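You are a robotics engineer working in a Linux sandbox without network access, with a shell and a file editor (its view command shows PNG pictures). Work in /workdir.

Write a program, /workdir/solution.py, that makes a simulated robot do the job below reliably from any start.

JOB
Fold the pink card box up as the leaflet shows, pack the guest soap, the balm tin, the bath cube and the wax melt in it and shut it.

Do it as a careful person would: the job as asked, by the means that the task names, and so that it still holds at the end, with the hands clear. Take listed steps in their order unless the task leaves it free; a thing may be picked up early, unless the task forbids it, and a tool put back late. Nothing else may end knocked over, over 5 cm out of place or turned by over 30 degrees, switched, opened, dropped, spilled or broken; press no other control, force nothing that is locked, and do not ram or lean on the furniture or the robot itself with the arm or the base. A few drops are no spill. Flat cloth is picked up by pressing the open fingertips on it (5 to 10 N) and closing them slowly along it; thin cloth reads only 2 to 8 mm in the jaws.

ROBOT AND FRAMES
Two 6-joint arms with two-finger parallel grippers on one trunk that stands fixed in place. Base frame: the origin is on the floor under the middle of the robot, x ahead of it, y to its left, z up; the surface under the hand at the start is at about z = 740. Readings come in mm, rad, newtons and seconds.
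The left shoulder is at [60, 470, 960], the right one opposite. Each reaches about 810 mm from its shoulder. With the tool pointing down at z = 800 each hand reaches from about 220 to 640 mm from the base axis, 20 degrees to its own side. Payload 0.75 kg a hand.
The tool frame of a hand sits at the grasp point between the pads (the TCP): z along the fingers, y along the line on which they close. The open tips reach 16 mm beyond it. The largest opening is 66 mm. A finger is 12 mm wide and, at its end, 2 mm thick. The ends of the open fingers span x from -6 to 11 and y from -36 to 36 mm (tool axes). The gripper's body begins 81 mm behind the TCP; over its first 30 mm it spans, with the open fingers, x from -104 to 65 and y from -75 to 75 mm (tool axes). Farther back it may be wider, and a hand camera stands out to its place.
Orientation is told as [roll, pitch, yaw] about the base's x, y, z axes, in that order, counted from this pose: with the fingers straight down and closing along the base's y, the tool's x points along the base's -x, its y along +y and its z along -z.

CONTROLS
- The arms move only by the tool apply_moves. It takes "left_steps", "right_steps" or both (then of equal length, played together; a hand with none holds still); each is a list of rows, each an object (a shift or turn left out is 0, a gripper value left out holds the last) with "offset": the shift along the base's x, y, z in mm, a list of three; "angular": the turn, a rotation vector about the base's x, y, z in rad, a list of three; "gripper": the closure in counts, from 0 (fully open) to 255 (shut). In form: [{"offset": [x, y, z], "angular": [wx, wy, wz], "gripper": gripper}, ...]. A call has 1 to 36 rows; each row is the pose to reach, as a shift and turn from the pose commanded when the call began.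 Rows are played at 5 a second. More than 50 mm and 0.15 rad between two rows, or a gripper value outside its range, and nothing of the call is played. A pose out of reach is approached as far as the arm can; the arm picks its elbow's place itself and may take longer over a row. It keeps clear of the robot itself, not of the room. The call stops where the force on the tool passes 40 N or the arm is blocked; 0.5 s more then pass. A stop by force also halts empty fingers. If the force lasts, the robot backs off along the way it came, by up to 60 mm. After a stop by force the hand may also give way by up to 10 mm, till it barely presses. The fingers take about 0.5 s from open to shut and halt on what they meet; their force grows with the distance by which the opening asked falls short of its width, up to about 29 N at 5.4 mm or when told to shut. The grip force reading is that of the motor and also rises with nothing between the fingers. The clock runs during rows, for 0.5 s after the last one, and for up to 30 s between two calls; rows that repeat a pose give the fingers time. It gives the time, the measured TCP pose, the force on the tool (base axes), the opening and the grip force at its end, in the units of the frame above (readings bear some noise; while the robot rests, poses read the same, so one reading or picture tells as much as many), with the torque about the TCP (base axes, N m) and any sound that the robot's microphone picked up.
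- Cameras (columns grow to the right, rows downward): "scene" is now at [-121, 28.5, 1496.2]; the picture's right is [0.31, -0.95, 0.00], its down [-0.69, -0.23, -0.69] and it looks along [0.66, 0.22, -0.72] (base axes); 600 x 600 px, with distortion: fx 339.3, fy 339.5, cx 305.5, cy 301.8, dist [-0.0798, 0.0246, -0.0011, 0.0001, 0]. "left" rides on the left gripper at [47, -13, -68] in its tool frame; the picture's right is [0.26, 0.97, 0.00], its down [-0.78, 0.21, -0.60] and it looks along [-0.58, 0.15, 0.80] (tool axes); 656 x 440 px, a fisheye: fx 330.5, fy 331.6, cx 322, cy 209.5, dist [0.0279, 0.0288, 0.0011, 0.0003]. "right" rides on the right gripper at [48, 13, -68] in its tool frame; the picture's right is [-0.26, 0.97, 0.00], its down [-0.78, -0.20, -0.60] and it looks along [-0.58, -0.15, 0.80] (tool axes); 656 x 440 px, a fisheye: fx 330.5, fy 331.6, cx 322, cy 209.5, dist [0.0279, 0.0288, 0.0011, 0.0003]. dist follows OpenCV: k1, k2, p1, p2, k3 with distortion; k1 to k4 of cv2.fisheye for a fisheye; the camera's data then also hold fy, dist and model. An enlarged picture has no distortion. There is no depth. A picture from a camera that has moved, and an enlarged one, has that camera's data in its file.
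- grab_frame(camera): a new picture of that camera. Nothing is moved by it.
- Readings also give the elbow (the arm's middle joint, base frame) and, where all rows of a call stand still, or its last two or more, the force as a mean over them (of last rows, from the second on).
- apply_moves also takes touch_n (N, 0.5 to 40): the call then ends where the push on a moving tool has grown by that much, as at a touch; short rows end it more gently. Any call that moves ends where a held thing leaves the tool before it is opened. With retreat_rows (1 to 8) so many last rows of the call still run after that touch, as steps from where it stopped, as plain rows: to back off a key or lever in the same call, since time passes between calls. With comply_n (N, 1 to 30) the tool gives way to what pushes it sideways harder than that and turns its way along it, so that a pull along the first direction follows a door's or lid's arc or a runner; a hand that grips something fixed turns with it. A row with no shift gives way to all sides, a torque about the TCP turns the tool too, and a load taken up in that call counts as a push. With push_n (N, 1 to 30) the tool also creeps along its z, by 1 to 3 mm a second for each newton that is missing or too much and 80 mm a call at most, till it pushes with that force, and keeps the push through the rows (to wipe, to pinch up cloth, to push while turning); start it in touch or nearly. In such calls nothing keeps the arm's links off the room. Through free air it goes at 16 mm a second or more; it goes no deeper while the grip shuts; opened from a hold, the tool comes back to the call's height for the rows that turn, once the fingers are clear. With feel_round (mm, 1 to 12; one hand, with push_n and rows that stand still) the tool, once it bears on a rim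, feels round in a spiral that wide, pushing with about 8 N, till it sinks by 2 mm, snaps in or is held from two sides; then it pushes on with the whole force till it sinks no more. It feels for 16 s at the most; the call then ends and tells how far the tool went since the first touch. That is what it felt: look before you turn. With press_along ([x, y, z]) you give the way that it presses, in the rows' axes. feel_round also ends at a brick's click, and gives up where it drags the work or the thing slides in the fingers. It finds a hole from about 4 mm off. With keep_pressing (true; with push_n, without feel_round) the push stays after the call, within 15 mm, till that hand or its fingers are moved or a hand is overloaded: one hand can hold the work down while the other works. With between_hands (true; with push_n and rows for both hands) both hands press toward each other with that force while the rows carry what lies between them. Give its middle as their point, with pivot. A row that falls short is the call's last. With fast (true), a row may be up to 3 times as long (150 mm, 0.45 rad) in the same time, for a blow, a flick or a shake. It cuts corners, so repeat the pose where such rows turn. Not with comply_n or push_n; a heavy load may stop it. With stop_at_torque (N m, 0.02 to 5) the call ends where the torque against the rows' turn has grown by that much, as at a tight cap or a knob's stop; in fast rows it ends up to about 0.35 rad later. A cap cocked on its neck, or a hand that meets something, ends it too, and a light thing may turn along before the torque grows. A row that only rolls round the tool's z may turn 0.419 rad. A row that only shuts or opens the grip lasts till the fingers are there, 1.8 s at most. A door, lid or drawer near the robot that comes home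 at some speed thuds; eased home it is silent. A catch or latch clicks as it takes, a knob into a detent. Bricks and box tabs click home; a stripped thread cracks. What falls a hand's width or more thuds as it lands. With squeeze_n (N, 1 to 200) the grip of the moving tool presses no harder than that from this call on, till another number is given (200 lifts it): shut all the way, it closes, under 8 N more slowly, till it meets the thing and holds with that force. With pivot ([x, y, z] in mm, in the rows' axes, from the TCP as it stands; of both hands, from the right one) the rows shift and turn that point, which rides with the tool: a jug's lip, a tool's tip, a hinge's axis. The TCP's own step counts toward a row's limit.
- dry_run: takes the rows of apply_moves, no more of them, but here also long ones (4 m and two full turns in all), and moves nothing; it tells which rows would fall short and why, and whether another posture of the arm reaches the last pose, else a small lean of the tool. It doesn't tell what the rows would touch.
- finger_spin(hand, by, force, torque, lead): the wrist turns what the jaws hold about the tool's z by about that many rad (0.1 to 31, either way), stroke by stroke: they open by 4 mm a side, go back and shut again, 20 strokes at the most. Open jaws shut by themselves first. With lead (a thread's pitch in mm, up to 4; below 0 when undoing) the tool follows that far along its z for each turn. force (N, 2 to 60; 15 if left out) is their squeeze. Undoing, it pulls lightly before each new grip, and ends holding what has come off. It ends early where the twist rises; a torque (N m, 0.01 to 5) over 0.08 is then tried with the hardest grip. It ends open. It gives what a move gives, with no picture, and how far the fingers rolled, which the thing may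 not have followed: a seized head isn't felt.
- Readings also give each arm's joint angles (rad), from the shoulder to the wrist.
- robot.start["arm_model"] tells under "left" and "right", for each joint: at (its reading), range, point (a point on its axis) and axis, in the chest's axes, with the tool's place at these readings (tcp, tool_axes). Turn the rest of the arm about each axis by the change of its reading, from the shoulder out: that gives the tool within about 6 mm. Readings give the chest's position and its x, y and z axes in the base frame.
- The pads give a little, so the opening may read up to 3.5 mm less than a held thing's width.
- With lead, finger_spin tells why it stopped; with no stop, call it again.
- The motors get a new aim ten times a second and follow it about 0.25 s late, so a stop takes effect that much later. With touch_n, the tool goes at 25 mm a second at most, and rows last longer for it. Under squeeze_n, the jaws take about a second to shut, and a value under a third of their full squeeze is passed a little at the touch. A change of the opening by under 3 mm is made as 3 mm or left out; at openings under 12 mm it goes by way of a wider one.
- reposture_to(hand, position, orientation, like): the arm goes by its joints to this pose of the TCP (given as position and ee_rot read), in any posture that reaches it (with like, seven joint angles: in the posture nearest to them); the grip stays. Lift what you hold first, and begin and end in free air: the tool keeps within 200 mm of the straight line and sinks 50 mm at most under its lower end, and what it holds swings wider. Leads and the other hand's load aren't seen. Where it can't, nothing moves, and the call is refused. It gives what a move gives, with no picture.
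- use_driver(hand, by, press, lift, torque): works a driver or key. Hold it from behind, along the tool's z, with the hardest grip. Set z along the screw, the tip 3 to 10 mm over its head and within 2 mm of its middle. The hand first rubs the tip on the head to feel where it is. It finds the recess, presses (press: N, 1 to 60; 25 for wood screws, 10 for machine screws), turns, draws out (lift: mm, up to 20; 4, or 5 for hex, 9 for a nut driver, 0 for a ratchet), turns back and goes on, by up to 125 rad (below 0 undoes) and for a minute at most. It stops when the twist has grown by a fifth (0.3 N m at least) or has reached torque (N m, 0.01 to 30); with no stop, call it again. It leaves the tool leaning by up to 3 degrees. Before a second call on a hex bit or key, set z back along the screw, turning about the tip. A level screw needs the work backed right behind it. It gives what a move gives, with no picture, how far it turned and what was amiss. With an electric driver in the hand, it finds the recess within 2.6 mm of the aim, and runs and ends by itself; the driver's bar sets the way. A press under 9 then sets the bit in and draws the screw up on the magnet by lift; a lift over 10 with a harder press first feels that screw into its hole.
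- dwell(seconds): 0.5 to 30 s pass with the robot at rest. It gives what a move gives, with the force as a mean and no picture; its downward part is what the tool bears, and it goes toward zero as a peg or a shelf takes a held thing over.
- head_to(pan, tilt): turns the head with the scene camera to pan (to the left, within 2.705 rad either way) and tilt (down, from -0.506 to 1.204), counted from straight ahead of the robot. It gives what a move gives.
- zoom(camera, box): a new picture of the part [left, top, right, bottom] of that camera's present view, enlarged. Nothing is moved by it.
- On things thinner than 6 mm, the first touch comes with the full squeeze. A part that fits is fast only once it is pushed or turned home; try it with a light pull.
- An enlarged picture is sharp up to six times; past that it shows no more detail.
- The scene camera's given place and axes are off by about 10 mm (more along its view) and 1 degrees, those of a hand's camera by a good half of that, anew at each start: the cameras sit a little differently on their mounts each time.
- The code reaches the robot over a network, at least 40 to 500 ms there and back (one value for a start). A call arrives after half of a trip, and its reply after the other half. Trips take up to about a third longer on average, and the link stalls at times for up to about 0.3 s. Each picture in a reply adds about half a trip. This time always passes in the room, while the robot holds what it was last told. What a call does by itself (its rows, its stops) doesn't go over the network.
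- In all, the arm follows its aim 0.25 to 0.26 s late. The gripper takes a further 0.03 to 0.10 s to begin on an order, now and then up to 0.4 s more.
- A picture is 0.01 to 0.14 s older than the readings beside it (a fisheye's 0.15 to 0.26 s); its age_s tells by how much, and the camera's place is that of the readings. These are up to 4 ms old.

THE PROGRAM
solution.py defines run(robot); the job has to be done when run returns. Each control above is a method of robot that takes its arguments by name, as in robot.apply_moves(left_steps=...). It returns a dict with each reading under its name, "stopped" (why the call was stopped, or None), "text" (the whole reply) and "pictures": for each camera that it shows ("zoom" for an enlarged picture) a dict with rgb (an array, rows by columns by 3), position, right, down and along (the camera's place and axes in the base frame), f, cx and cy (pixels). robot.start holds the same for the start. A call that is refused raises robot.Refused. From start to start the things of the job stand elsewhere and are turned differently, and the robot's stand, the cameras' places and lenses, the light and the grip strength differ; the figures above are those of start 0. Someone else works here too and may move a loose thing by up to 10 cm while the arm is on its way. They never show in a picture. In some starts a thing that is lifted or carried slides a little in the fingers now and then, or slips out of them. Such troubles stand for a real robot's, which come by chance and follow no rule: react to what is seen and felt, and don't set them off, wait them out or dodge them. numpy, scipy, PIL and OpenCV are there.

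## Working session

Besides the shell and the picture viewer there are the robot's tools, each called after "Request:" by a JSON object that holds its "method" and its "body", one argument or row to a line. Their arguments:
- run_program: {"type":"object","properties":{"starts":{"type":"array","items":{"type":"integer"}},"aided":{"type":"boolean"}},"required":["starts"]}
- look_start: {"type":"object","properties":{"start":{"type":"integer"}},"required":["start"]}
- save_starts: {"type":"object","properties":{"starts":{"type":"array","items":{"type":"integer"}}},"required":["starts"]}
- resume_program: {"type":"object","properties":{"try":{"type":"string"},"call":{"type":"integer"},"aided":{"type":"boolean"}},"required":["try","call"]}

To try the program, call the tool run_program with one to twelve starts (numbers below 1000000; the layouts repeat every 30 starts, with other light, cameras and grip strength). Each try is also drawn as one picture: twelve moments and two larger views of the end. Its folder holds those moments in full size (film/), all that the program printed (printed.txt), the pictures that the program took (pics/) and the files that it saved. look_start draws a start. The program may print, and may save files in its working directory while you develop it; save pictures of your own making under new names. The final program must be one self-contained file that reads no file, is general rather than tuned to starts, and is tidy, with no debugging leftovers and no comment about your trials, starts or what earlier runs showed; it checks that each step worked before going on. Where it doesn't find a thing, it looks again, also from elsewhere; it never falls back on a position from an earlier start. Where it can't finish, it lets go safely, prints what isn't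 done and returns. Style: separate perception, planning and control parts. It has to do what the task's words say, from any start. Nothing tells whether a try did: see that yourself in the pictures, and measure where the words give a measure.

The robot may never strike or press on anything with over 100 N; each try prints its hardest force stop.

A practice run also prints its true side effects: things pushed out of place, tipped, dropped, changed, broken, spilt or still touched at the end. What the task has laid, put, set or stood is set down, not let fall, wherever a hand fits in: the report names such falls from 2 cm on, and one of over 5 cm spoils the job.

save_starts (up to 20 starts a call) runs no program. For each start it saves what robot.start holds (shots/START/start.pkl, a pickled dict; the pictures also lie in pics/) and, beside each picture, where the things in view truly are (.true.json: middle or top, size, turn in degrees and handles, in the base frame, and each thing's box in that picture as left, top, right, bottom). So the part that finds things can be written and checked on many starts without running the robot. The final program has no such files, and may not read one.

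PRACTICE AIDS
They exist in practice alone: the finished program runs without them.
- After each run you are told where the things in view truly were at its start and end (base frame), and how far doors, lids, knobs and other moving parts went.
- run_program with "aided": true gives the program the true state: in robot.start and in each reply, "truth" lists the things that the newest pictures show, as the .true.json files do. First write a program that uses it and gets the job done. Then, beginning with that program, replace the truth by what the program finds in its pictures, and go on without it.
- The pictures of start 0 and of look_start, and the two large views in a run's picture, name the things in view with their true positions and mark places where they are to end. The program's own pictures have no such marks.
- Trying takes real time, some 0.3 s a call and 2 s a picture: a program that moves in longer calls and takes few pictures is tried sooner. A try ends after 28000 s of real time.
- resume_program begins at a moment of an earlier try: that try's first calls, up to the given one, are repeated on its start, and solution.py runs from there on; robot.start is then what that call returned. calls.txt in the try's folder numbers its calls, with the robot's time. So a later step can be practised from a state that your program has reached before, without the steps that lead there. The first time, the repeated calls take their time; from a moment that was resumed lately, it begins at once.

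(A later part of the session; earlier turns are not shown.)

```bash
cd /workdir; cat plan.py
```

```text
from carton import *
'## Planning: the shape of the hand, and poses on the carton'
PAD_MIDDLE=2.
'# The edge and the top of the plate that the arms stand on.'
PLATE_X,PLATE_Z=176.,843.
BODY=np.vstack([box_points(*spans) for spans in (((-22,20),(-77,77),(-102,-77)),((-43,12),(-22,22),(-150,-90)),((-120,-62),(-25,25),(-145,-98)),((38,65),(-15,15),(-97,-60)),((-43,25),(-36,36),(-215,-145)))])
def finger_shape(heights,count):
    """Points on the pad and the back of a finger, which tapers over its last 66 mm."""
    taper=np.minimum(heights/66,1)
    return np.array([(x,y,TIP-height) for height,t in zip(heights,taper) for x in np.linspace(-5-25*t,7+20*t,count) for y in (6.5*t,2+25*t)])
FINGER=finger_shape(np.linspace(0,89,12),3)
FINE_FINGER=finger_shape(np.linspace(0,59.4,41),9)
def finger_points(pose,finger,shape=FINE_FINGER): return (shape+[0,pose[2]/2,0])*[1,finger,1]@pose[1].T+pose[0]
def hand_points(pose,without_tips=0):
    shape=FINGER[FINGER[:,2]<=TIP-without_tips]
    return np.vstack([finger_points(pose,1,shape),finger_points(pose,-1,shape),BODY@pose[1].T+pose[0]])
def off_plate(points): return np.maximum(points[...,0]-PLATE_X,points[...,2]-PLATE_Z)
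def leaning(lean,azimuth,yaw):
    """Tool axes with the wrist leaning toward the azimuth."""
    return spin(lean,(-sin(azimuth),cos(azimuth),0))@spin(yaw)@DOWNWARD
PARKED={'left':(np.array([320,430,950.]),leaning(10,90,0)),'right':(np.array([330,-450,930.]),leaning(15,-90,0))}
def fingertip_at(point,R,opening=0,finger=0): return point-R@[PAD_MIDDLE,finger*opening/2,TIP],R,opening
def touching(point,R):
    """The shut fingertips rest on a level surface at this point."""
    lowest=min(R[2]@[x-PAD_MIDDLE,y,0] for x in (-6,10) for y in (-2,2))
    return fingertip_at(point-lowest*UP,R)
def carried(pose,old,new):
    """The pose that goes along with a carton that is moved."""
    R=new.axes@old.axes.T
    return new.centre+R@(pose[0]-old.centre),R@pose[1],pose[2]
def gap(carton,name,points,beyond=0):
    """How far the points stay off the panel's outer face."""
    local=carton.local(name,points); outline=np.array(PANELS[name][3])
    over=((local[:,:2]>=outline.min(0)-beyond)&(local[:,:2]<=outline.max(0)+beyond)).all(1)
    return -HALF_CARD-local[over,2].max() if over.any() else np.inf
def pushing(carton,name,place,R,opening=0,finger=0,off=0):
    """A finger (both, if 0) bears on the panel's outer face."""
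    pose=fingertip_at(carton.at(name,place),R,opening,finger)
    points=np.vstack([finger_points(pose,each) for each in ([finger] if finger else [-1,1])])
    return shifted(pose,(gap(carton,name,points)-off)*carton.normal(name))
def pinching(carton,name,place,pointing,flip):
    """The jaws lie on both faces of a panel and point as nearly as they can in the given way."""
    normal=carton.normal(name)
    return fingertip_at(carton.at(name,place),tool(pointing-normal*(pointing@normal),flip*normal))
def from_front(carton,slope,lean,flip):
    """Tool axes that point back and down, closing in the plane of the lid's swing."""
    return tool(carton.axes@[tan(lean),-cos(slope),-sin(slope)],flip*carton.axes@[0,-sin(slope),cos(slope)])
def viewing(target,yaw,dip,bank):
    """The hand's camera looks at the target."""
    R=spin(yaw)@turn(np.radians([bank,dip,0]))@DOWNWARD
    return target-R@([47,0,-68]+235*unit([-0.45,0,0.89])),R,OPEN
def gripping(foot,height,yaw,lean,flip,opening):
    """On a treat that stands on this point, with the wrist leaning toward the yaw and the jaws closing across it."""
    along=spin(yaw)[:,0]
    return fingertip_at(foot+(0.3*height+7*sin(lean))*UP,tool(-tan(lean)*along-UP,flip*cross(along,UP)),opening)
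'## Planning: the strokes that bend the creases'
'# Card springs back, so each crease is bent well past the angle at which it is to rest.'
class Fork:
    """The jaws slide over the lifted edge of a panel, take it by its faces and turn it."""
    WIDTHS={'far side':51.2,'near side':51.2,'flap':41.9,'inner wall':48.8}
    DEPTH=32
    def __init__(s,name,along,start,lean,flip):
        s.name,s.along,s.start,s.lean,s.flip=name,along,start,lean,flip
    def bent(s,carton,angle):
        if s.name=='inner wall': return carton.bent_to(FRONT,angle*np.array([0.3,0.35,0.35]))
        return carton.bent({s.name:angle})
    def axes(s,carton):
        """Out from the crease, along it and across the card."""
        x,y=PANELS[s.name][2]
        return np.array([[x,y,0],[-y,x,0],UP])@carton.frame(s.name)[0].T
    def edge(s,carton): return carton.at(s.name,on_panel(s.name,s.WIDTHS[s.name],s.along))
    def pose(s,carton,opening=0,across=0):
        out,along,normal=s.axes(carton); R=tool(-cos(s.lean)*out-sin(s.lean)*along,s.flip*normal)
        return fingertip_at(s.edge(carton)-s.DEPTH*out+across*normal+UP,R,opening)
    def arc(s,carton,first,last,step=12): return [s.pose(s.bent(carton,angle)) for angle in sweep(first,last,step)]
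    def approach(s,carton):
        """With open jaws, till the lower finger lies under the edge."""
        bent=s.bent(carton.tilted(0),s.start); slope=s.axes(bent)[0]
        pose=shifted(s.pose(bent,OPEN,OPEN/2-2),s.edge(carton)-s.edge(bent)-UP)
        lowest=min(finger_points(pose,finger)[:,2].min() for finger in (1,-1))
        pose=shifted(pose,max(0,TABLE+1.5-lowest)/slope[2]*slope); out=(s.DEPTH*cos(s.start)+10)*unit(slope*[1,1,0])
        return [shifted(pose,out+40*UP),shifted(pose,out),pose]
def scoop_stroke(carton):
    """A pad lifts the flap's edge, by friction while it lies flat and from below once it stands off the table.

    Gives the path, its loads, the way out of it and the load that keeps the fingertip down at first."""
    edge=[*on_panel('flap',41.9,-30)[:2],-HALF_CARD]; inward=carton.axes[:,1]
    height=carton.at('flap',edge)[2]-TABLE; back,lid,flap=carton.angles_of(BACK) if height>=7 else (0,0,0)
    tilt,depth,push,down=(5,0,12,4) if height<7 else (30,min(12,height-1),2,0)
    R=tool(sin(tilt)*inward-cos(tilt)*UP,inward); rises=(60-lid)*np.linspace(0,1,11)**1.4
    lifted=[carton.bent_to(BACK,(back+(12-back)*np.tanh(rise/16),lid+rise,flap)) for rise in rises]
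    path=[fingertip_at(state.at('flap',edge)+depth*R[:,2],R,OPEN,-1) for state in lifted]
    return path,np.outer(np.interp(rises,[0,20],[push,12]),inward),-(9+depth)*inward,-down*UP
def side_stroke(carton,name,lean,roll):
    """The shut fingertips press a raised side over onto the base."""
    R=leaning(lean,carton.yaw+90,carton.yaw+roll); first=min(carton.angles[name],95); place=[PANELS[name][2][0]*136.5,25,0]
    states=[carton.bent({name:angle}) for angle in sweep(first,157)]
    loads=[np.interp(state.angles[name],[first,100,135,150],[0,8,10,19])*state.normal(name) for state in states]
    return [pushing(states[0],name,place,R,off=12)]+[pushing(state,name,place,R) for state in states],loads
def ear_stroke(carton,name,last,out,pointing,flip):
    """The jaws take an ear from above and swing it round."""
    side=PANELS[name][0]; place=[PANELS[side][2][0]*131.5,PANELS[name][2][1]*(78.2+out),0]; carton=carton.bent({side:min(carton.angles[side],89)})
    return [pinching(carton.bent({name:angle}),name,place,pointing,flip) for angle in sweep(carton.angles[name],last)]
def roll_stroke(carton,lean,flip):
    """The inner finger curls the front over the ears, the outer one stands the wall up, and both close on it.

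    Keys: the three creases, tilt of the hand, slack of the outer finger, loads back and down, and the inner finger's place."""
    keys=np.array([(*carton.angles_of(FRONT),42,60,0,0,42),(60,42,20,42,40,5,3,42),(82,52,25,38,20,2,6,42),(88,68,30,20,14,1,6,42),(89,84,33,5,8,1,6,43),(89,95,42,-4,4,1,7,44),(89,95,60,-8,1,0,9,44),(90,75,105,-8,-6,-3,0,42)])
    def pose(state,off=0):
        bent=carton.bent_to(FRONT,state); tilt,slack=state[3:5]; R=from_front(carton,90-tilt,lean,-flip); closing=-flip*R[:,1]
        wide=pushing(bent,'inner wall',on_panel('inner wall',state[7]),R,OPEN,-flip,off)
        spare=gap(bent,'front wall',finger_points(wide,flip),np.interp(slack,[0,10],[4,150]))-slack
        spare=np.clip(spare/max(0.3,closing@bent.normal('front wall')),0,OPEN)
        return shifted(wide,closing*spare/2,OPEN-spare)
    states=[a+(b-a)*t for a,b in zip(keys,keys[1:]) for t in shares(2)]
    return [pose(keys[0],10)]+[pose(state) for state in states],[carton.axes@[0,-state[5],-state[6]] for state in states]
def pull_stroke(carton,with_flap,slack,lean,flip):
    """The jaws take the flap and crease the lid and the back wall by a pull; then they may fold the flap.

    Keys: back wall, lid, flap, and loads ahead and up."""
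    back,lid,flap=carton.angles_of(BACK); fork=Fork('flap',0,0,lean,flip)
    keys=[(back,max(lid,45-back-flap),flap,0,0),(18,52,slack,2,6),(45,40,slack,1,8),(72,24,slack,1,9)]
    keys+=[(30,68,slack,1,-4),(22,16,105,0,0),(36,30,58,0,0)] if with_flap else [(32,28,slack,0,0)]
    start=carton.bent_to(BACK,keys[0]); states=through(keys,12)
    ready=shifted(fork.pose(start,OPEN,OPEN/2-5),fork.edge(carton)-fork.edge(start))
    return [ready]+[fork.pose(carton.bent_to(BACK,state)) for state in [keys[0]]+states],[carton.axes@[0,*state[3:]] for state in states]
def wing_stroke(carton,name,whole,lean,flip):
    """The jaws take a wing by its end and turn it; then they may lay the lid on the table and press the wing over.

    Keys: the lid's rise (%), wing, roll and lean of the hand, opening, and loads inward and down."""
    sign=PANELS[name][2][0]; place=[sign*122,-244.6,0]; back,lid,now=carton.angles_of([*BACK[:2],name])
    def pose(state):
        rise,angle,roll,slant,opening=state[:5]
        bent=carton.bent({'back wall':back*max(0,0.013*rise-0.3),'lid':lid*rise/100,name:angle}); axes=bent.bent({name:roll}).frame(name)[0]
        R=tool(axes@[-sign*sin(slant),cos(slant),0],flip*axes[:,2])
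        return pushing(bent,name,place,R,opening,-flip) if opening else fingertip_at(bent.at(name,place),R)
    keys=[(100,now,now,lean,0,0,0),(100,95,95,lean,0,0,0)]
    if whole: keys+=[(0,105,105,100,0,0,4),(0,120,120,103,0,1,6),(0,125,112,103,12,4,10),(0,135,102,100,24,4,13),(0,148,95,97,30,3,15),(0,160,92,95,30,3,18),(0,160,92,95,30,3,18),(0,125,90,95,30,0,0),(0,92,90,95,34,0,0)]
    else: keys+=[(100,115,115,lean,0,0,0),(100,62,62,lean,0,0,0)]
    states=through(keys,14)
    return [pose(state) for state in [keys[0]]+states],[carton.axes@[-sign*state[5],0,-state[6]] for state in states]
def swing_stroke(carton,lean,roll):
    """The shut fingertips push low on the lid till it hangs over the box.

    Keys: back wall, lid, slope of the hand, and loads ahead and up."""
    keys=[(*carton.angles_of(BACK[:2]),20,0,0),(45,38,22,4,1),(77,42,26,5,-1),(89,47,30,6,-3),(89,63,35,4,-5)]
    def pose(state,off=0):
        level,down=cos(state[2]),sin(state[2])
        R=tool(carton.axes@[sin(lean)*level,cos(lean)*level,-down],carton.axes@[0,down,level])@spin(roll)
        return pushing(carton.bent_to(BACK[:2],state),'lid',on_panel('lid',72,-45*np.radians(lean)),R,off=off)
    states=through(keys,8)
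    return [pose(keys[0],6)]+[pose(state) for state in states],[carton.axes@[0,*state[3:]] for state in states]
def tuck_stroke(carton,lean,flip):
    """One finger folds the flap in while the other keeps the lid down, and then presses it home.

    Keys: back wall, lid, flap, and loads back and down."""
    keys=[(*carton.angles_of(BACK),0,3),(88,65,70,3,3),(88,66,88,7,3),(88,68,106,10,3),(88,74,106,10,4),(88,80,104,10,5)]
    def folding(state):
        bent=carton.bent_to(BACK,state)
        poses=[pushing(bent,'flap',on_panel('flap',27),from_front(carton,slope,lean,flip),38,-flip) for slope in range(90,40,-2)]
        return min(poses,key=lambda pose:abs(gap(bent,'lid',finger_points(pose,flip),20)))
    def pressing(angle,slope): return pushing(carton.bent_to(BACK,(88,angle)),'lid',on_panel('lid',120),from_front(carton,slope,lean,flip),38,flip)
    path=[folding(state) for state in keys]+[pressing(81,75),pressing(84,92),pressing(90,100)]
    return path,[carton.axes@[0,-back,-down] for *_,back,down in keys+[(0,5),(0,5),(0,8)]]
'## Planning: the choice of stations, postures and routes'
FLIPS=(1,-1)
ROLLS=(0,90,180,270)
LIFTS=(0,30,60,100,150)
SLOTS={'guest soap':(-40,-33),'balm tin':(40,-30),'bath cube':(40,27),'wax melt':(-40,27)}
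def front_station(room):
    """Where the left hand reaches the sides and the front, between the robot, the tray and the leaflet."""
    yaw=35 if room.edge>275 else 30; ahead,left,_=Carton((0,0),yaw).surface().max(0)
    return Carton((min(max(room.edge+100,375),room.leaflet-ahead-4),min(-40,room.tray_right-left-12)),yaw)
def back_station(room):
    """Where the right hand reaches the back wall, the wings and the flap."""
    return Carton((410,min(0,room.tray_right-150)),-22)
class Planner:
    """Chooses among the ways to hold the hand the one that keeps best clear."""
    def __init__(s,arms): s.arms=arms; s.obstacles=np.zeros((0,3))
    def margin(s,hand,poses,tree,floor):
        arm=s.arms[hand]; postures=[arm.joints_for(pose) for pose in poses]
        if np.abs(np.diff(postures,axis=0)).max()>2: return -100
        worst=min(30,150*min(map(arm.chain.room,postures)))
        for pose in poses:
            if worst<=floor: break
            points=hand_points(pose,without_tips=20); nearest=tree.query(points,distance_upper_bound=40)[0].min()
            worst=min(worst,2*off_plate(points).min(),2.5*(points[-len(BODY):,2].min()-TABLE-3),1.5*(nearest-4))
        return worst
    def best(s,hand,options,poses_for,cost,avoid=()):
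        """The option whose poses keep farthest from joint limits and obstacles, less its cost."""
        tree=cKDTree(np.vstack([s.obstacles,hand_points(s.arms[OTHER[hand]].goal()),*avoid])); top,chosen=-np.inf,None
        for price,option in sorted((cost(*option),option) for option in options):
            floor=max(top+price,-3)
            if floor>=30: break
            margin=s.margin(hand,poses_for(*option),tree,floor)
            if margin>floor: top,chosen=margin-price,option
        if chosen is None: raise Setback(f'the {hand} hand has no room')
        log('  plan',hand,chosen,'margin %.0f'%(top+cost(*chosen)))
        return chosen
    def route(s,hand,end,carton,other_pose):
        """How far to rise before a free move and to come down after it, so that the hand keeps clear."""
        arm=s.arms[hand]; start=arm.goal(); tree=cKDTree(np.vstack([s.obstacles,hand_points(other_pose)])); top,chosen=-np.inf,None
        for lifts in sorted(product(LIFTS,LIFTS),key=sum):
            first,last=(arm.joints_for(shifted(pose,lift*UP)) for pose,lift in zip((start,end),lifts))
            if any(lift and arm.chain.room(q)<0.05 for lift,q in zip(lifts,(first,last))): continue
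            postures=np.linspace(first,last,int(np.abs(last-first).max()/0.15)+8)
            points=np.stack([hand_points((*arm.true_pose(q),max(start[2],end[2])))[::2] for q in postures])
            nearest=np.min([carton.distance(points),tree.query(points,distance_upper_bound=40)[0],points[...,2]-TABLE,off_plate(points)+15],0)
            from_ends=np.minimum(*(np.linalg.norm(points-points[i],axis=2) for i in (0,-1)))
            score=(nearest-np.minimum(22,8+0.25*from_ends)).min()
            if score>top: top,chosen=score,lifts
            if top>0: break
        if top<-4: log('  !! route',hand,chosen,round(top))
        return chosen
    def tour(s,hand,blank):
        """Poses from which the hand's camera sees the blank, in postures that differ as much as they can."""
        arm=s.arms[hand]; tree=cKDTree(s.obstacles); middle=15 if hand=='left' else -135; poses=[]
        for yaw,dip,bank,x,y in product(range(-180,180,30),(-10,10,30),(-30,0,30),(-60,40),(-60,60)):
            pose=viewing(blank.at('base',[x,middle+y,0]),yaw,dip,bank); points=hand_points(pose)
            if arm.room_at(pose)>0.2 and points[:,0].min()>PLATE_X-20 and points[:,2].min()>TABLE+70 and tree.query(points,distance_upper_bound=70)[0].min()>60: poses.append(pose)
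        postures=np.array([arm.joints_for(pose) for pose in poses]); chosen=[postures[:,5].argmax()]
        for _ in range(9): chosen.append(np.linalg.norm(postures[:,None]-postures[chosen],axis=2).min(1).argmax())
        return [poses[i] for i in sorted(chosen[:6],key=lambda i:postures[i,5])+chosen[6:]]
    def press(s,hand,spots,avoid=(),then=lambda pose:[]):
        """A pose for the shut fingertips on one of the spots, the first ones preferred."""
        outward=90 if hand=='left' else -90
        def pose(i,lean,swing,roll): return touching(spots[i]+HALF_CARD*UP,leaning(lean,outward+swing,outward+swing+roll))
        options=[option for option in product(range(len(spots)),(0,20,30,38),(-60,-30,0,30,60),ROLLS) if option[1] or not option[2]]
        return pose(*s.best(hand,options,lambda *option:[pose(*option),shifted(pose(*option),70*UP),*then(pose(*option))],lambda i,lean,*_:2*i+0.09*lean,avoid))
    def fork(s,hand,carton,name,alongs,starts,last,later=()):
        """A grip on the lifted edge that can turn the panel to its last angle and follow it into the later states."""
        def poses(*option):
            fork=Fork(name,*option)
            return fork.approach(carton)+fork.arc(carton.tilted(0),fork.start,last,25)+[fork.pose(state) for state in later]
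        return Fork(name,*s.best(hand,product(alongs,starts,range(-35,36,7),FLIPS),poses,lambda along,start,lean,flip:0.14*abs(lean)+0.35*start))
    def stroke(s,hand,make,options,cost,entry=lambda pose:[]):
        """The best of the strokes that make gives for these options."""
        def poses(*option):
            path=make(*option)[0]
            return entry(path[0])+path[::2]
        return make(*s.best(hand,options,poses,cost))
    def side(s,carton,name):
        return s.stroke('left',partial(side_stroke,carton,name),product((0,10,20,30),range(0,360,30)),lambda lean,roll:0.17*abs(lean-10))
    def ear(s,hand,carton,name,last):
        away=unit((carton.at(name,on_panel(name,0))-s.arms[hand].chain.shoulder)*[1,1,0])
        def make(out,lean,swing,flip): return ear_stroke(carton,name,last,out,tan(lean)*spin(swing)@away-UP,flip),None
        options=product((45,34),(0,10,20,30),range(-120,121,40),FLIPS)
        return s.stroke(hand,make,options,lambda out,lean,swing,flip:0.26*lean+0.02*abs(swing)-0.5*(out-45),lambda pose:[backed(pose,45,30),opened(pose,30)])[0]
    def roll(s,carton):
        return s.stroke('left',partial(roll_stroke,carton),product((-20,-10,0,10,20),FLIPS),lambda lean,flip:0.35*abs(lean),lambda pose:[shifted(pose,70*UP)])
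    def wall_grip(s,carton,goal):
        """A pinch on the locked front wall that can take the box to the goal."""
        def pose(lean,flip): return pinching(carton,'front wall',[0,103.5,3.5],carton.axes@[tan(lean),0,-1],flip)
        return pose(*s.best('left',product((0,-15,15),FLIPS),lambda *option:[pose(*option),carried(pose(*option),carton,goal)],lambda lean,flip:0.17*abs(lean)))
    def pull(s,carton,with_flap):
        options=product((0,10,20,30),(-30,-15,0,15,30),FLIPS)
        return s.stroke('right',partial(pull_stroke,carton,with_flap),options,lambda slack,lean,flip:0.17*abs(lean)+0.2*abs(slack-carton.angles['flap']))
    def wing(s,carton,name,whole):
        leans=(25,35) if sum(carton.angles_of(BACK[:2]))>30 else (60,80,100)
        return s.stroke('right',partial(wing_stroke,carton,name,whole),product(leans,FLIPS),lambda lean,flip:-0.1*lean,lambda pose:[opened(pose,44)])
    def swing(s,carton):
        def cost(lean,roll): return 0.17*abs(lean)-3*min(12,carton.distance(hand_points(swing_stroke(carton,lean,roll)[0][0],30)).min())
        return s.stroke('right',partial(swing_stroke,carton),product((-45,-30,-15),(240,270,300)),cost)
    def tuck(s,carton):
        """A pose that holds the front wall down, and the lean and flip with which the same hand then tucks the flap in."""
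        def holding(*way): return touching(carton.at('base',[0,78,53]),from_front(carton,42,*way))
        hanging=carton.bent_to(BACK,(88,55,50))
        way=s.best('left',product((-15,0,15),FLIPS),lambda *way:[holding(*way)]+tuck_stroke(hanging,*way)[0][::2],lambda lean,flip:0.17*abs(lean))
        return holding(*way),way
    def transfer(s,carton,name,treats):
        """The poses at which a treat is picked up and put down in its slot."""
        *sides,height=TREATS[name]; foot,yaw=treats[name]; slot=carton.at('base',[*SLOTS[name],HALF_CARD])
        others=[place+box_points(*[(-side/2,side/2) for side in TREATS[other][:2]],(0,TREATS[other][2]),6)@spin(angle).T for other,(place,angle) in treats.items() if other!=name]
        tree=cKDTree(np.vstack([carton.surface(),*others]))
        def poses(turned,facing,lean,flip):
            width=sides[0 if turned%180==90 else 1]
            return gripping(foot,height,yaw+turned,lean,flip,min(OPEN,width+22)),gripping(slot,height,carton.yaw+facing,lean,flip,width+10)
        def cost(turned,facing,lean,flip):
            pick,put=poses(turned,facing,lean,flip); tips=np.vstack([finger_points(pose,finger) for pose in (pick,put) for finger in FLIPS])
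            return 0.4*lean+put[2]/2-4*min(6,tree.query(tips)[0].min())
        turns=[turned for turned in range(0,360,30 if name=='balm tin' else 90) if turned%180!=90 or sides[0]<52]
        options=product(turns,(90,180),(0,10,20),FLIPS)
        return poses(*s.best('left',options,lambda *option:[shifted(pose,rise*UP) for pose in poses(*option) for rise in (0,70)],cost,[tree.data]))
```

```bash
cd /workdir; cat vision.py
```

```text
from carton import *
'## Perception: pictures'
def blurred(image,sigma): return cv2.GaussianBlur(image.astype(np.float32),(0,0),sigma)
def sample(image,pixels):
    """Image values at (column, row) places; 0 outside the image."""
    return map_coordinates(image,pixels.reshape(-1,2).T[::-1],order=1).reshape(pixels.shape[:-1])
def given_camera(picture): return np.array([picture[key] for key in ('right','down','along')]).T,np.array(picture['position'])
class View:
    """A picture, the axes and position of its camera, and where it shows pink card (1), something else (-1) or the dark robot (0)."""
    def __init__(s,picture,camera=None):
        s.picture=picture; s.axes,s.position=s.camera=camera or given_camera(picture)
        s.rgb=blurred(picture['rgb'],0.8); red,green,blue=cv2.split(s.rgb); bright=np.percentile(red,90)
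        s.pink=(red+blue-2*green)/(red+green+blue+30); s.colour=(red+blue-2*green)*200/bright
        dark=(red<0.28*bright)|((red<0.5*bright)&(red-blue<0.1*bright))
        dark=cv2.morphologyEx(dark.astype(np.uint8),cv2.MORPH_OPEN,np.ones((5,5)))
        s.clear=1-cv2.dilate(dark,np.ones((7,7))).astype(np.float32)
        s.card=np.where(blue>red,-1,np.clip((s.pink-0.035)/0.03,-1,1))*s.clear
    def project(s,points,camera=None):
        axes,position=camera or s.camera; picture=s.picture; lens=picture.get('dist')
        x,y,z=np.moveaxis((np.asarray(points,float)-position)@axes,-1,0)
        if picture.get('model')=='fisheye':
            radius=np.hypot(x,y)+1e-9; angle=np.arctan2(radius,z); scale=angle*np.polyval([*lens[::-1],1],angle**2)/radius
        else:
            scale=1/np.maximum(z,1)
            if lens is not None: scale=scale*np.polyval([lens[1],lens[0],1],np.minimum((x*x+y*y)*scale**2,3))
        return np.stack([picture['f']*x*scale+picture['cx'],picture.get('fy',picture['f'])*y*scale+picture['cy']],-1)
    def against(s,wood):
        """Brightness and hue (two logarithms), both relative to the colour of the table."""
        red,green,blue=cv2.split((s.rgb+4)/np.float32(wood+4))
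        return green,np.dstack([np.log(red/green),np.log(blue/green)])
def lowered(view,points,by):
    """The points that look the same but lie this much lower."""
    rays=points-view.position
    return points-by*rays/rays[...,2:]
class TopView:
    """A square grid on a level plane, on which shapes are sought."""
    def __init__(s,view,middle,reach,cell,z):
        span=np.arange(-reach,reach+cell/2,cell); s.cell=cell
        s.points=np.stack(np.meshgrid(middle[0]+span,middle[1]+span,[z],indexing='ij'),-1)[:,:,0]; s.pixels=view.project(s.points)
    def of(s,image): return sample(image,s.pixels).astype(np.float32)
    def stamp(s,outlines,yaw,radius):
        half=int(radius/s.cell); shape=np.zeros((2*half+1,)*2,np.uint8)
        for outline in outlines:
            corners=(np.array(outline)@spin(yaw)[:2,:2].T)[:,::-1]/s.cell+half
            cv2.fillPoly(shape,[np.int32(corners*16)],1,shift=4)
        return shape.astype(np.float32)
    def best_match(s,layers,yaws):
        """The score, place and yaw at which the layers' images agree most with their templates."""
        best=(-np.inf,None,None)
        for yaw in yaws:
            scores=sum(cv2.matchTemplate(image,template,cv2.TM_CCORR) for image,template in layers(yaw))
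            _,score,_,(column,row)=cv2.minMaxLoc(scores); half=(len(s.points)-len(scores))//2
            if score>best[0]: best=(score,s.points[row+half,column+half],float(yaw))
        return best
def ringed(shape,width):
    """A template that counts for a shape and against the ring round it."""
    template=2*shape-cv2.dilate(shape,np.ones((2*width+1,)*2))
    return template/np.abs(template).sum()
def along_lines(corners,gap):
    """Points on a polyline in a panel, each with the line's direction."""
    corners=np.pad(np.array(corners,float),((0,0),(0,1))); points,ways=[],[]
    for a,b in zip(corners,corners[1:]):
        count=int(np.linalg.norm(b-a)/gap); points+=[a+(b-a)*(i+0.5)/count for i in range(count)]; ways+=[unit(b-a)]*count
    return np.reshape(points,(-1,3)),np.reshape(ways,(-1,3))
'## Perception: the flat blank as a target for calibration'
HALF_RIM=[[(0,188.3),(35,188.3),(37,191.2),(69,191.2),(71,188.3),(92,188.3),(94,132.5),(97.5,132.5),(97.5,82)],
 [(99.5,80),(99.5,138),(136.5,138),(146,118.5),(146,78.2),(147.7,78.2),(147.7,-78.2),(146,-78.2),(146,-116),(136,-136),(99.5,-136),(99.5,-80)],
 [(96.5,-82),(96.5,-132.6),(92,-132.6)],
 [(93,-139),(102,-141.5),(112,-149),(123,-163),(135.5,-186),(135.5,-262),(92,-278),(92,-285.7),(87,-285.7),(76.5,-327.6),(0,-327.6)],
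 [(35,73),(72,73),(72,77.3),(35,77.3),(35,73)]]
'# How large the errors of an arm tend to be.'
ERROR_SPREAD=np.array([1,1,1,2.5,2.5,5,.7,.7,.7,4,4,4,.4,.4,.4,3,3,3])
def blank_rim(blank):
    """Points on the rim of the flat blank's upper face, and the ways outward and along at each."""
    points,ways=(np.vstack(part) for part in zip(*[along_lines(line,4.3) for line in HALF_RIM]))
    points,outward,ways=(np.vstack([half,half*[-1,1,1]]) for half in (points,np.cross(UP,ways),ways))
    return blank.at('base',points+HALF_CARD*UP),outward@blank.axes.T,ways@blank.axes.T
def find_carton(view,carton,reach,turns):
    """The carton, shifted and turned to where it best matches the pink of the view, and how well it does (up to 1)."""
    level=TABLE+2*HALF_CARD; top=TopView(view,carton.place,reach+350,4,level)
    table=np.percentile(top.of(np.clip(view.pink,-0.1,0.1)+1-view.clear)[87:-87,87:-87],10)
    image=top.of(blurred(np.clip((view.pink-np.clip(table,-0.08,-0.03)-0.065)/0.04,-1,1)*view.clear,0.7))
    def layers(yaw):
        outlines=[lowered(view,face,face[:,2:]-level)[:,:2]-carton.place for face in carton.moved(carton.place,yaw).faces(view.position)]
        return [(image,ringed(top.stamp(outlines,0,350),3))]
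    score,place,yaw=top.best_match(layers,carton.yaw+turns)
    return carton.moved(place,wrap(yaw)),score
def rim_in_view(view,camera,points,outward,along):
    """The pixels of points on a rim, and the rim's normals there."""
    pixels,ahead,outside=view.project([points,points+0.5*along,points+0.5*outward],camera)
    normals=(ahead-pixels)[:,::-1]*[-1,1]; normals*=np.where(((outside-pixels)*normals).sum(1)<0,-1,1)[:,None]
    return pixels,normals/np.linalg.norm(normals,axis=1)[:,None]
def find_rim(view,pixels,normals,reach,against_card=False):
    """Where the pink ends near each pixel, or dips if card lies behind; how sharply it does; and whether the place is in the open."""
    offsets=np.arange(-reach-2,reach+2.01,0.5); lines=pixels[:,None]+normals[:,None]*offsets[:,None]
    profiles=np.mean([sample(view.colour,lines+aside*normals[:,None,::-1]*[-1,1]) for aside in (-1.5,0,1.5)],0)
    drop=np.where(np.reshape(against_card,(-1,1)),8*gaussian_filter1d(profiles,2.5,axis=1,order=2),-2*gaussian_filter1d(profiles,1.5,axis=1,order=1))
    peak=(drop*np.exp(-0.5*(offsets/reach)**2))[:,5:-5].argmax(1)+5
    before,top,after=(drop[np.arange(len(pixels)),peak+k] for k in (-1,0,1))
    found=pixels+normals*(offsets[peak]+0.5*np.clip(0.5*(before-after)/(before-2*top+after-1e-6),-1,1))[:,None]
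    return found,top,np.min([sample(view.clear,found+k*normals) for k in (-3,0,3)],0)>0.9
def moved_along(camera,old,new):
    """The camera that sees the new blank as this one sees the old."""
    R=new.axes@old.axes.T
    return R@camera[0],new.centre+R@(camera[1]-old.centre)
def sight_blank(view,blank):
    """The camera that lays the blank's rim on the picture and the weights of its six values, or None if the rim does not fit."""
    seen,_=find_carton(view,blank,60,np.arange(-9,10,1.5)); camera=moved_along(view.camera,seen,blank); rim=blank_rim(blank)
    def changed(by): return turn(by[:3]/100)@camera[0],camera[1]+by[3:]
    def misses(by): return np.r_[((view.project(rim[0],changed(by))-found)*normals).sum(1)[usable],by*0.01*reach]
    for reach in (20,12,7,4,3,3):
        pixels,normals=rim_in_view(view,camera,*rim); found,drop,clear=find_rim(view,pixels,normals,reach); usable=clear&(drop>4)
        fit=least_squares(misses,np.zeros(6),loss='cauchy',f_scale=max(0.4,reach/6),max_nfev=15); camera=changed(fit.x)
    if (np.abs(fit.fun[:-6])<1).sum()<max(70,0.75*usable.sum()): return None
    spread=np.linalg.inv(fit.jac.T@fit.jac)+np.diag([0.01]*3+[0.1]*3)
    return camera,np.linalg.cholesky(np.linalg.inv(spread)).T
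def calibrate(arms,sightings,blank):
    """Sets each arm's errors so that its camera stands where the sightings put it, and tells where the blank lies then."""
    def unpack(x): return dict(zip(HANDS,x[3:].reshape(2,-1)*ERROR_SPREAD)),Carton(blank.place+x[:2],blank.yaw+x[2])
    def misses(x):
        errors,placed=unpack(x); parts=[]
        for hand,q,picture,(axes,position),weights in sightings:
            model=moved_along(arms[hand].camera(picture,q,errors[hand]),placed,blank)
            parts.append(weights@np.r_[100*turn_vector(model[0]@axes.T),model[1]-position])
        return np.concatenate([*parts,x[3:]])
    while min(sum(sighting[0]==hand for sighting in sightings) for hand in HANDS)>=4:
        fit=least_squares(misses,np.zeros(3+2*len(ERROR_SPREAD)),loss='soft_l1',ftol=1e-4)
        worst=np.abs(fit.fun[:6*len(sightings)]).reshape(-1,6).max(1); log('  calibration',worst)
        if worst.max()<5:
            errors,placed=unpack(fit.x)
            for hand in HANDS: arms[hand].errors=errors[hand]
            return placed
        del sightings[worst.argmax()]
    raise Setback('the hand cameras did not see the blank well')
'## Perception: the room and the treats'
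'# The middle and the spread of each hue.'
HUES={'white':((-0.14,0.31),0.17),'tray':((0.16,0.12),0.25),'guest soap':((0.3,0.95),0.4),'balm tin':((-0.14,0.31),0.17),'bath cube':((-1.1,0.25),0.6),'wax melt':((0.03,-0.7),0.4)}
def likeness(hue,name):
    middle,spread=HUES[name]
    return np.clip(2.5-2*np.linalg.norm(hue-middle,axis=2)/spread,0,1)
def table_colour(view,blank):
    """The colour round the flat blank."""
    points,outward,_=blank_rim(blank); pixels=view.project(points+20*outward); pixels=pixels[sample(view.card,pixels)<-0.9]
    return np.array([np.percentile(sample(channel,pixels),60) for channel in cv2.split(view.rgb)])
def patches(mask):
    """For each cell of the mask, the size of the patch that it is a part of."""
    _,labels,stats,_=cv2.connectedComponentsWithStats(mask.astype(np.uint8))
    return stats[labels,cv2.CC_STAT_AREA]*(labels>0)
class Room:
    """The table's near edge, the tray, the foot of the leaning leaflet, and points on what the hands must keep off."""
    def __init__(s,view,blank):
        top=TopView(view,(500,0),700,5,TABLE); x,y,_=np.moveaxis(top.points,-1,0)
        light,hue=view.against(table_colour(view,blank)); brightness=top.of(light)
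        table=(brightness>0.58)&(top.of(np.linalg.norm(hue,axis=2))<0.14)
        share=(table|(top.of(view.card)>0.5))[:,abs(y[0])<400].mean(1)
        s.edge=x[(np.convolve(share,[1]*8+[-1]*8,'same')*(x[:,0]<400)).argmax(),0]
        brown=np.where(brightness<0.72,top.of(likeness(hue,'tray'))*(brightness>0.22),-1)*(x>s.edge)*(x<800)
        _,middle,s.tray_yaw=top.best_match(lambda yaw:[(np.float32(brown),ringed(top.stamp([rectangle(*TRAY)],yaw,200),4))],range(0,180,2))
        s.tray=lowered(view,middle,-8); s.tray_right=(s.tray[1]+rectangle(*TRAY)@spin(s.tray_yaw)[1,:2]).min()
        white=patches(cv2.morphologyEx(np.uint8((top.of(likeness(hue,'white'))>0.5)&(brightness>0.8)&(x>s.edge)),cv2.MORPH_CLOSE,np.ones((3,3))))
        sheet=white==white.max(); s.leaflet=x[sheet].min(); span=y[sheet&(x<s.leaflet+80)]
        leaflet=[(s.leaflet+0.65*rise,along,TABLE+rise) for rise in range(0,280,14) for along in sweep(span.min(),span.max(),14)]
        known=(s.off_tray(top.points)<35)|(blank.distance(top.points)<25)|((x>s.leaflet-10)&(y>span.min()-90)&(y<span.max()+90))
        other=patches(cv2.morphologyEx(np.uint8(~table&~known&(x>s.edge+20)&(x<900)),cv2.MORPH_OPEN,np.ones((3,3))))>150
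        s.obstacles=np.vstack([leaflet,*[top.points[::3,::3][other[::3,::3]]+rise*UP for rise in (25,55,85)]])
    def off_tray(s,points):
        """How far outside the tray's rim the points lie."""
        return (np.abs((points-s.tray)@spin(s.tray_yaw))[...,:2]-np.divide(TRAY,2)).max(-1)
def find_treat(view,wood,room,name,middle,reach):
    """The point that a treat stands on and its yaw, from its coloured top and white label, or None."""
    length,width,height=TREATS[name]; top=TopView(view,middle,reach+45,1.5,TRAY_FLOOR+height); light,hue=view.against(wood)
    maps={kind:top.of(likeness(hue,kind)*np.clip(5*light-(2.5 if kind in ('white','balm tin') else 0.5),0,1)) for kind in ('white',*TREATS)}
    foreign=sum(image for kind,image in maps.items() if kind not in (name,'balm tin'))
    def layers(yaw):
        label=top.stamp([rectangle(0.76*length,0.7*width)],yaw,45); face=top.stamp([top_of(name)],yaw,45)
        frame,ring=face-label,cv2.dilate(face,np.ones((7,7)))-face
        return [(maps['white'],label/label.sum()),(maps[name],frame/frame.sum()),(foreign,-ring/ring.sum())]
    score,place,yaw=top.best_match(layers,[0] if name=='balm tin' else range(0,180,4)); log('    treat',name,place,yaw,'%.2f'%score)
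    if score<1.05: return None
    return lowered(view,place,0 if room.off_tray(place)<0 else TRAY_FLOOR-TABLE)-height*UP,yaw
exec(open('/workdir/tracker.py').read())
'## Perception: the cameras'
class Eyes:
    """Takes the pictures and keeps what was learnt from them."""
    def __init__(s,robot,arms):
        s.robot,s.arms=robot,arms; s.room=None; s.treats={}; s.wood={}
    def picture(s,camera): return s.robot.grab_frame(camera=camera)['pictures'][camera]
    def close_view(s,points,border):
        """The scene camera's picture, enlarged round the points."""
        pixels=s.wide.project(points); limits=np.array(s.wide.rgb.shape[1::-1])
        scale=s.wide.picture['f']/950; size=int(np.clip(np.ptp(pixels,axis=0).max()+2*border*scale,520*scale,limits.min()))
        left,top=map(int,np.clip((pixels.min(0)+pixels.max(0)-size)/2,0,limits-size))
        picture=s.robot.zoom(camera='scene',box=[left,top,left+size,top+size])['pictures']['zoom']
        return View(picture,s.wide.camera)
    def register(s,blank):
        """Sets the scene camera so that it sees the flat blank in this place."""
        sighting=sight_blank(s.close_view(blank_rim(blank)[0],60),blank)
        if not sighting: raise Setback('the outline of the blank was not found')
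        s.wide=View(s.wide.picture,sighting[0])
    def first_look(s):
        """The blank and the room, to within a few centimetres."""
        for pan in (0.05,-0.3,0.4):
            s.robot.head_to(pan=pan,tilt=0.87); s.wide=View(s.picture('scene'))
            blank,score=find_carton(s.wide,Carton((420,-60),0),240,np.arange(-180,180,3))
            if score>0.4:
                s.register(blank)
                return blank,Room(s.wide,blank)
        raise Setback('the blank is not in sight')
    def sight(s,hand,blank):
        view=View(s.picture(hand)); sighting=sight_blank(view,blank)
        return [(hand,s.arms[hand].q,view.picture,*sighting)] if sighting else []
    def settle(s,sightings,blank):
        """Calibrates all three cameras, if the blank has lain still, and gives its true place."""
        rim=blank_rim(blank)[0]; before=s.wide.project(rim); s.register(blank)
        if np.abs(s.wide.project(rim)-before).max()>0.6: raise Setback('the blank has moved')
        colours=[table_colour(View(picture,camera),blank) for hand,_,picture,camera,_ in sightings if hand=='left']
        placed=calibrate(s.arms,sightings,blank); s.wide=View(s.wide.picture,moved_along(s.wide.camera,blank,placed))
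        s.wood={'scene':table_colour(s.wide,placed),'left':np.median(colours,0)}; s.room=Room(s.wide,placed)
        return placed
    def track(s,expected,loose):
        """Looks for the carton where it is expected, and then all round that place."""
        for search in (False,True):
            start=find_carton(s.close_view(expected.surface(),170),expected,130,np.arange(-40,41,4))[0] if search else expected
            s.tracker=Tracker(s.close_view(start.surface(),45),start,loose); carton=s.tracker.fit(start)
            if s.tracker.share>(0.6 if search else 0.86): return carton
        raise Setback('the carton cannot be made out')
    def find_treats(s,carton):
        """On the tray, in the box or near them."""
        s.treats={}; places=np.vstack([s.room.tray+np.outer((-150,150),spin(s.room.tray_yaw)[:,0]),carton.surface(['base'])])
        middle=(places.min(0)+places.max(0))/2
        for border in (70,220):
            view=s.close_view(places,border)
            for name in TREATS:
                found=s.treats.get(name) or find_treat(view,s.wood['scene'],s.room,name,middle,np.abs(places-middle).max()+border)
                if found: s.treats[name]=found
            if len(s.treats)==len(TREATS): break
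    def check_treat(s,name):
        """With the left hand's camera, from just above it."""
        arm=s.arms['left']; picture=s.picture('left'); view=View(picture,arm.camera(picture,arm.q))
        found=find_treat(view,s.wood['left'],s.room,name,s.treats[name][0],40)
        if not found: raise Setback(f'the {name} is not where it was')
        s.treats[name]=found
```

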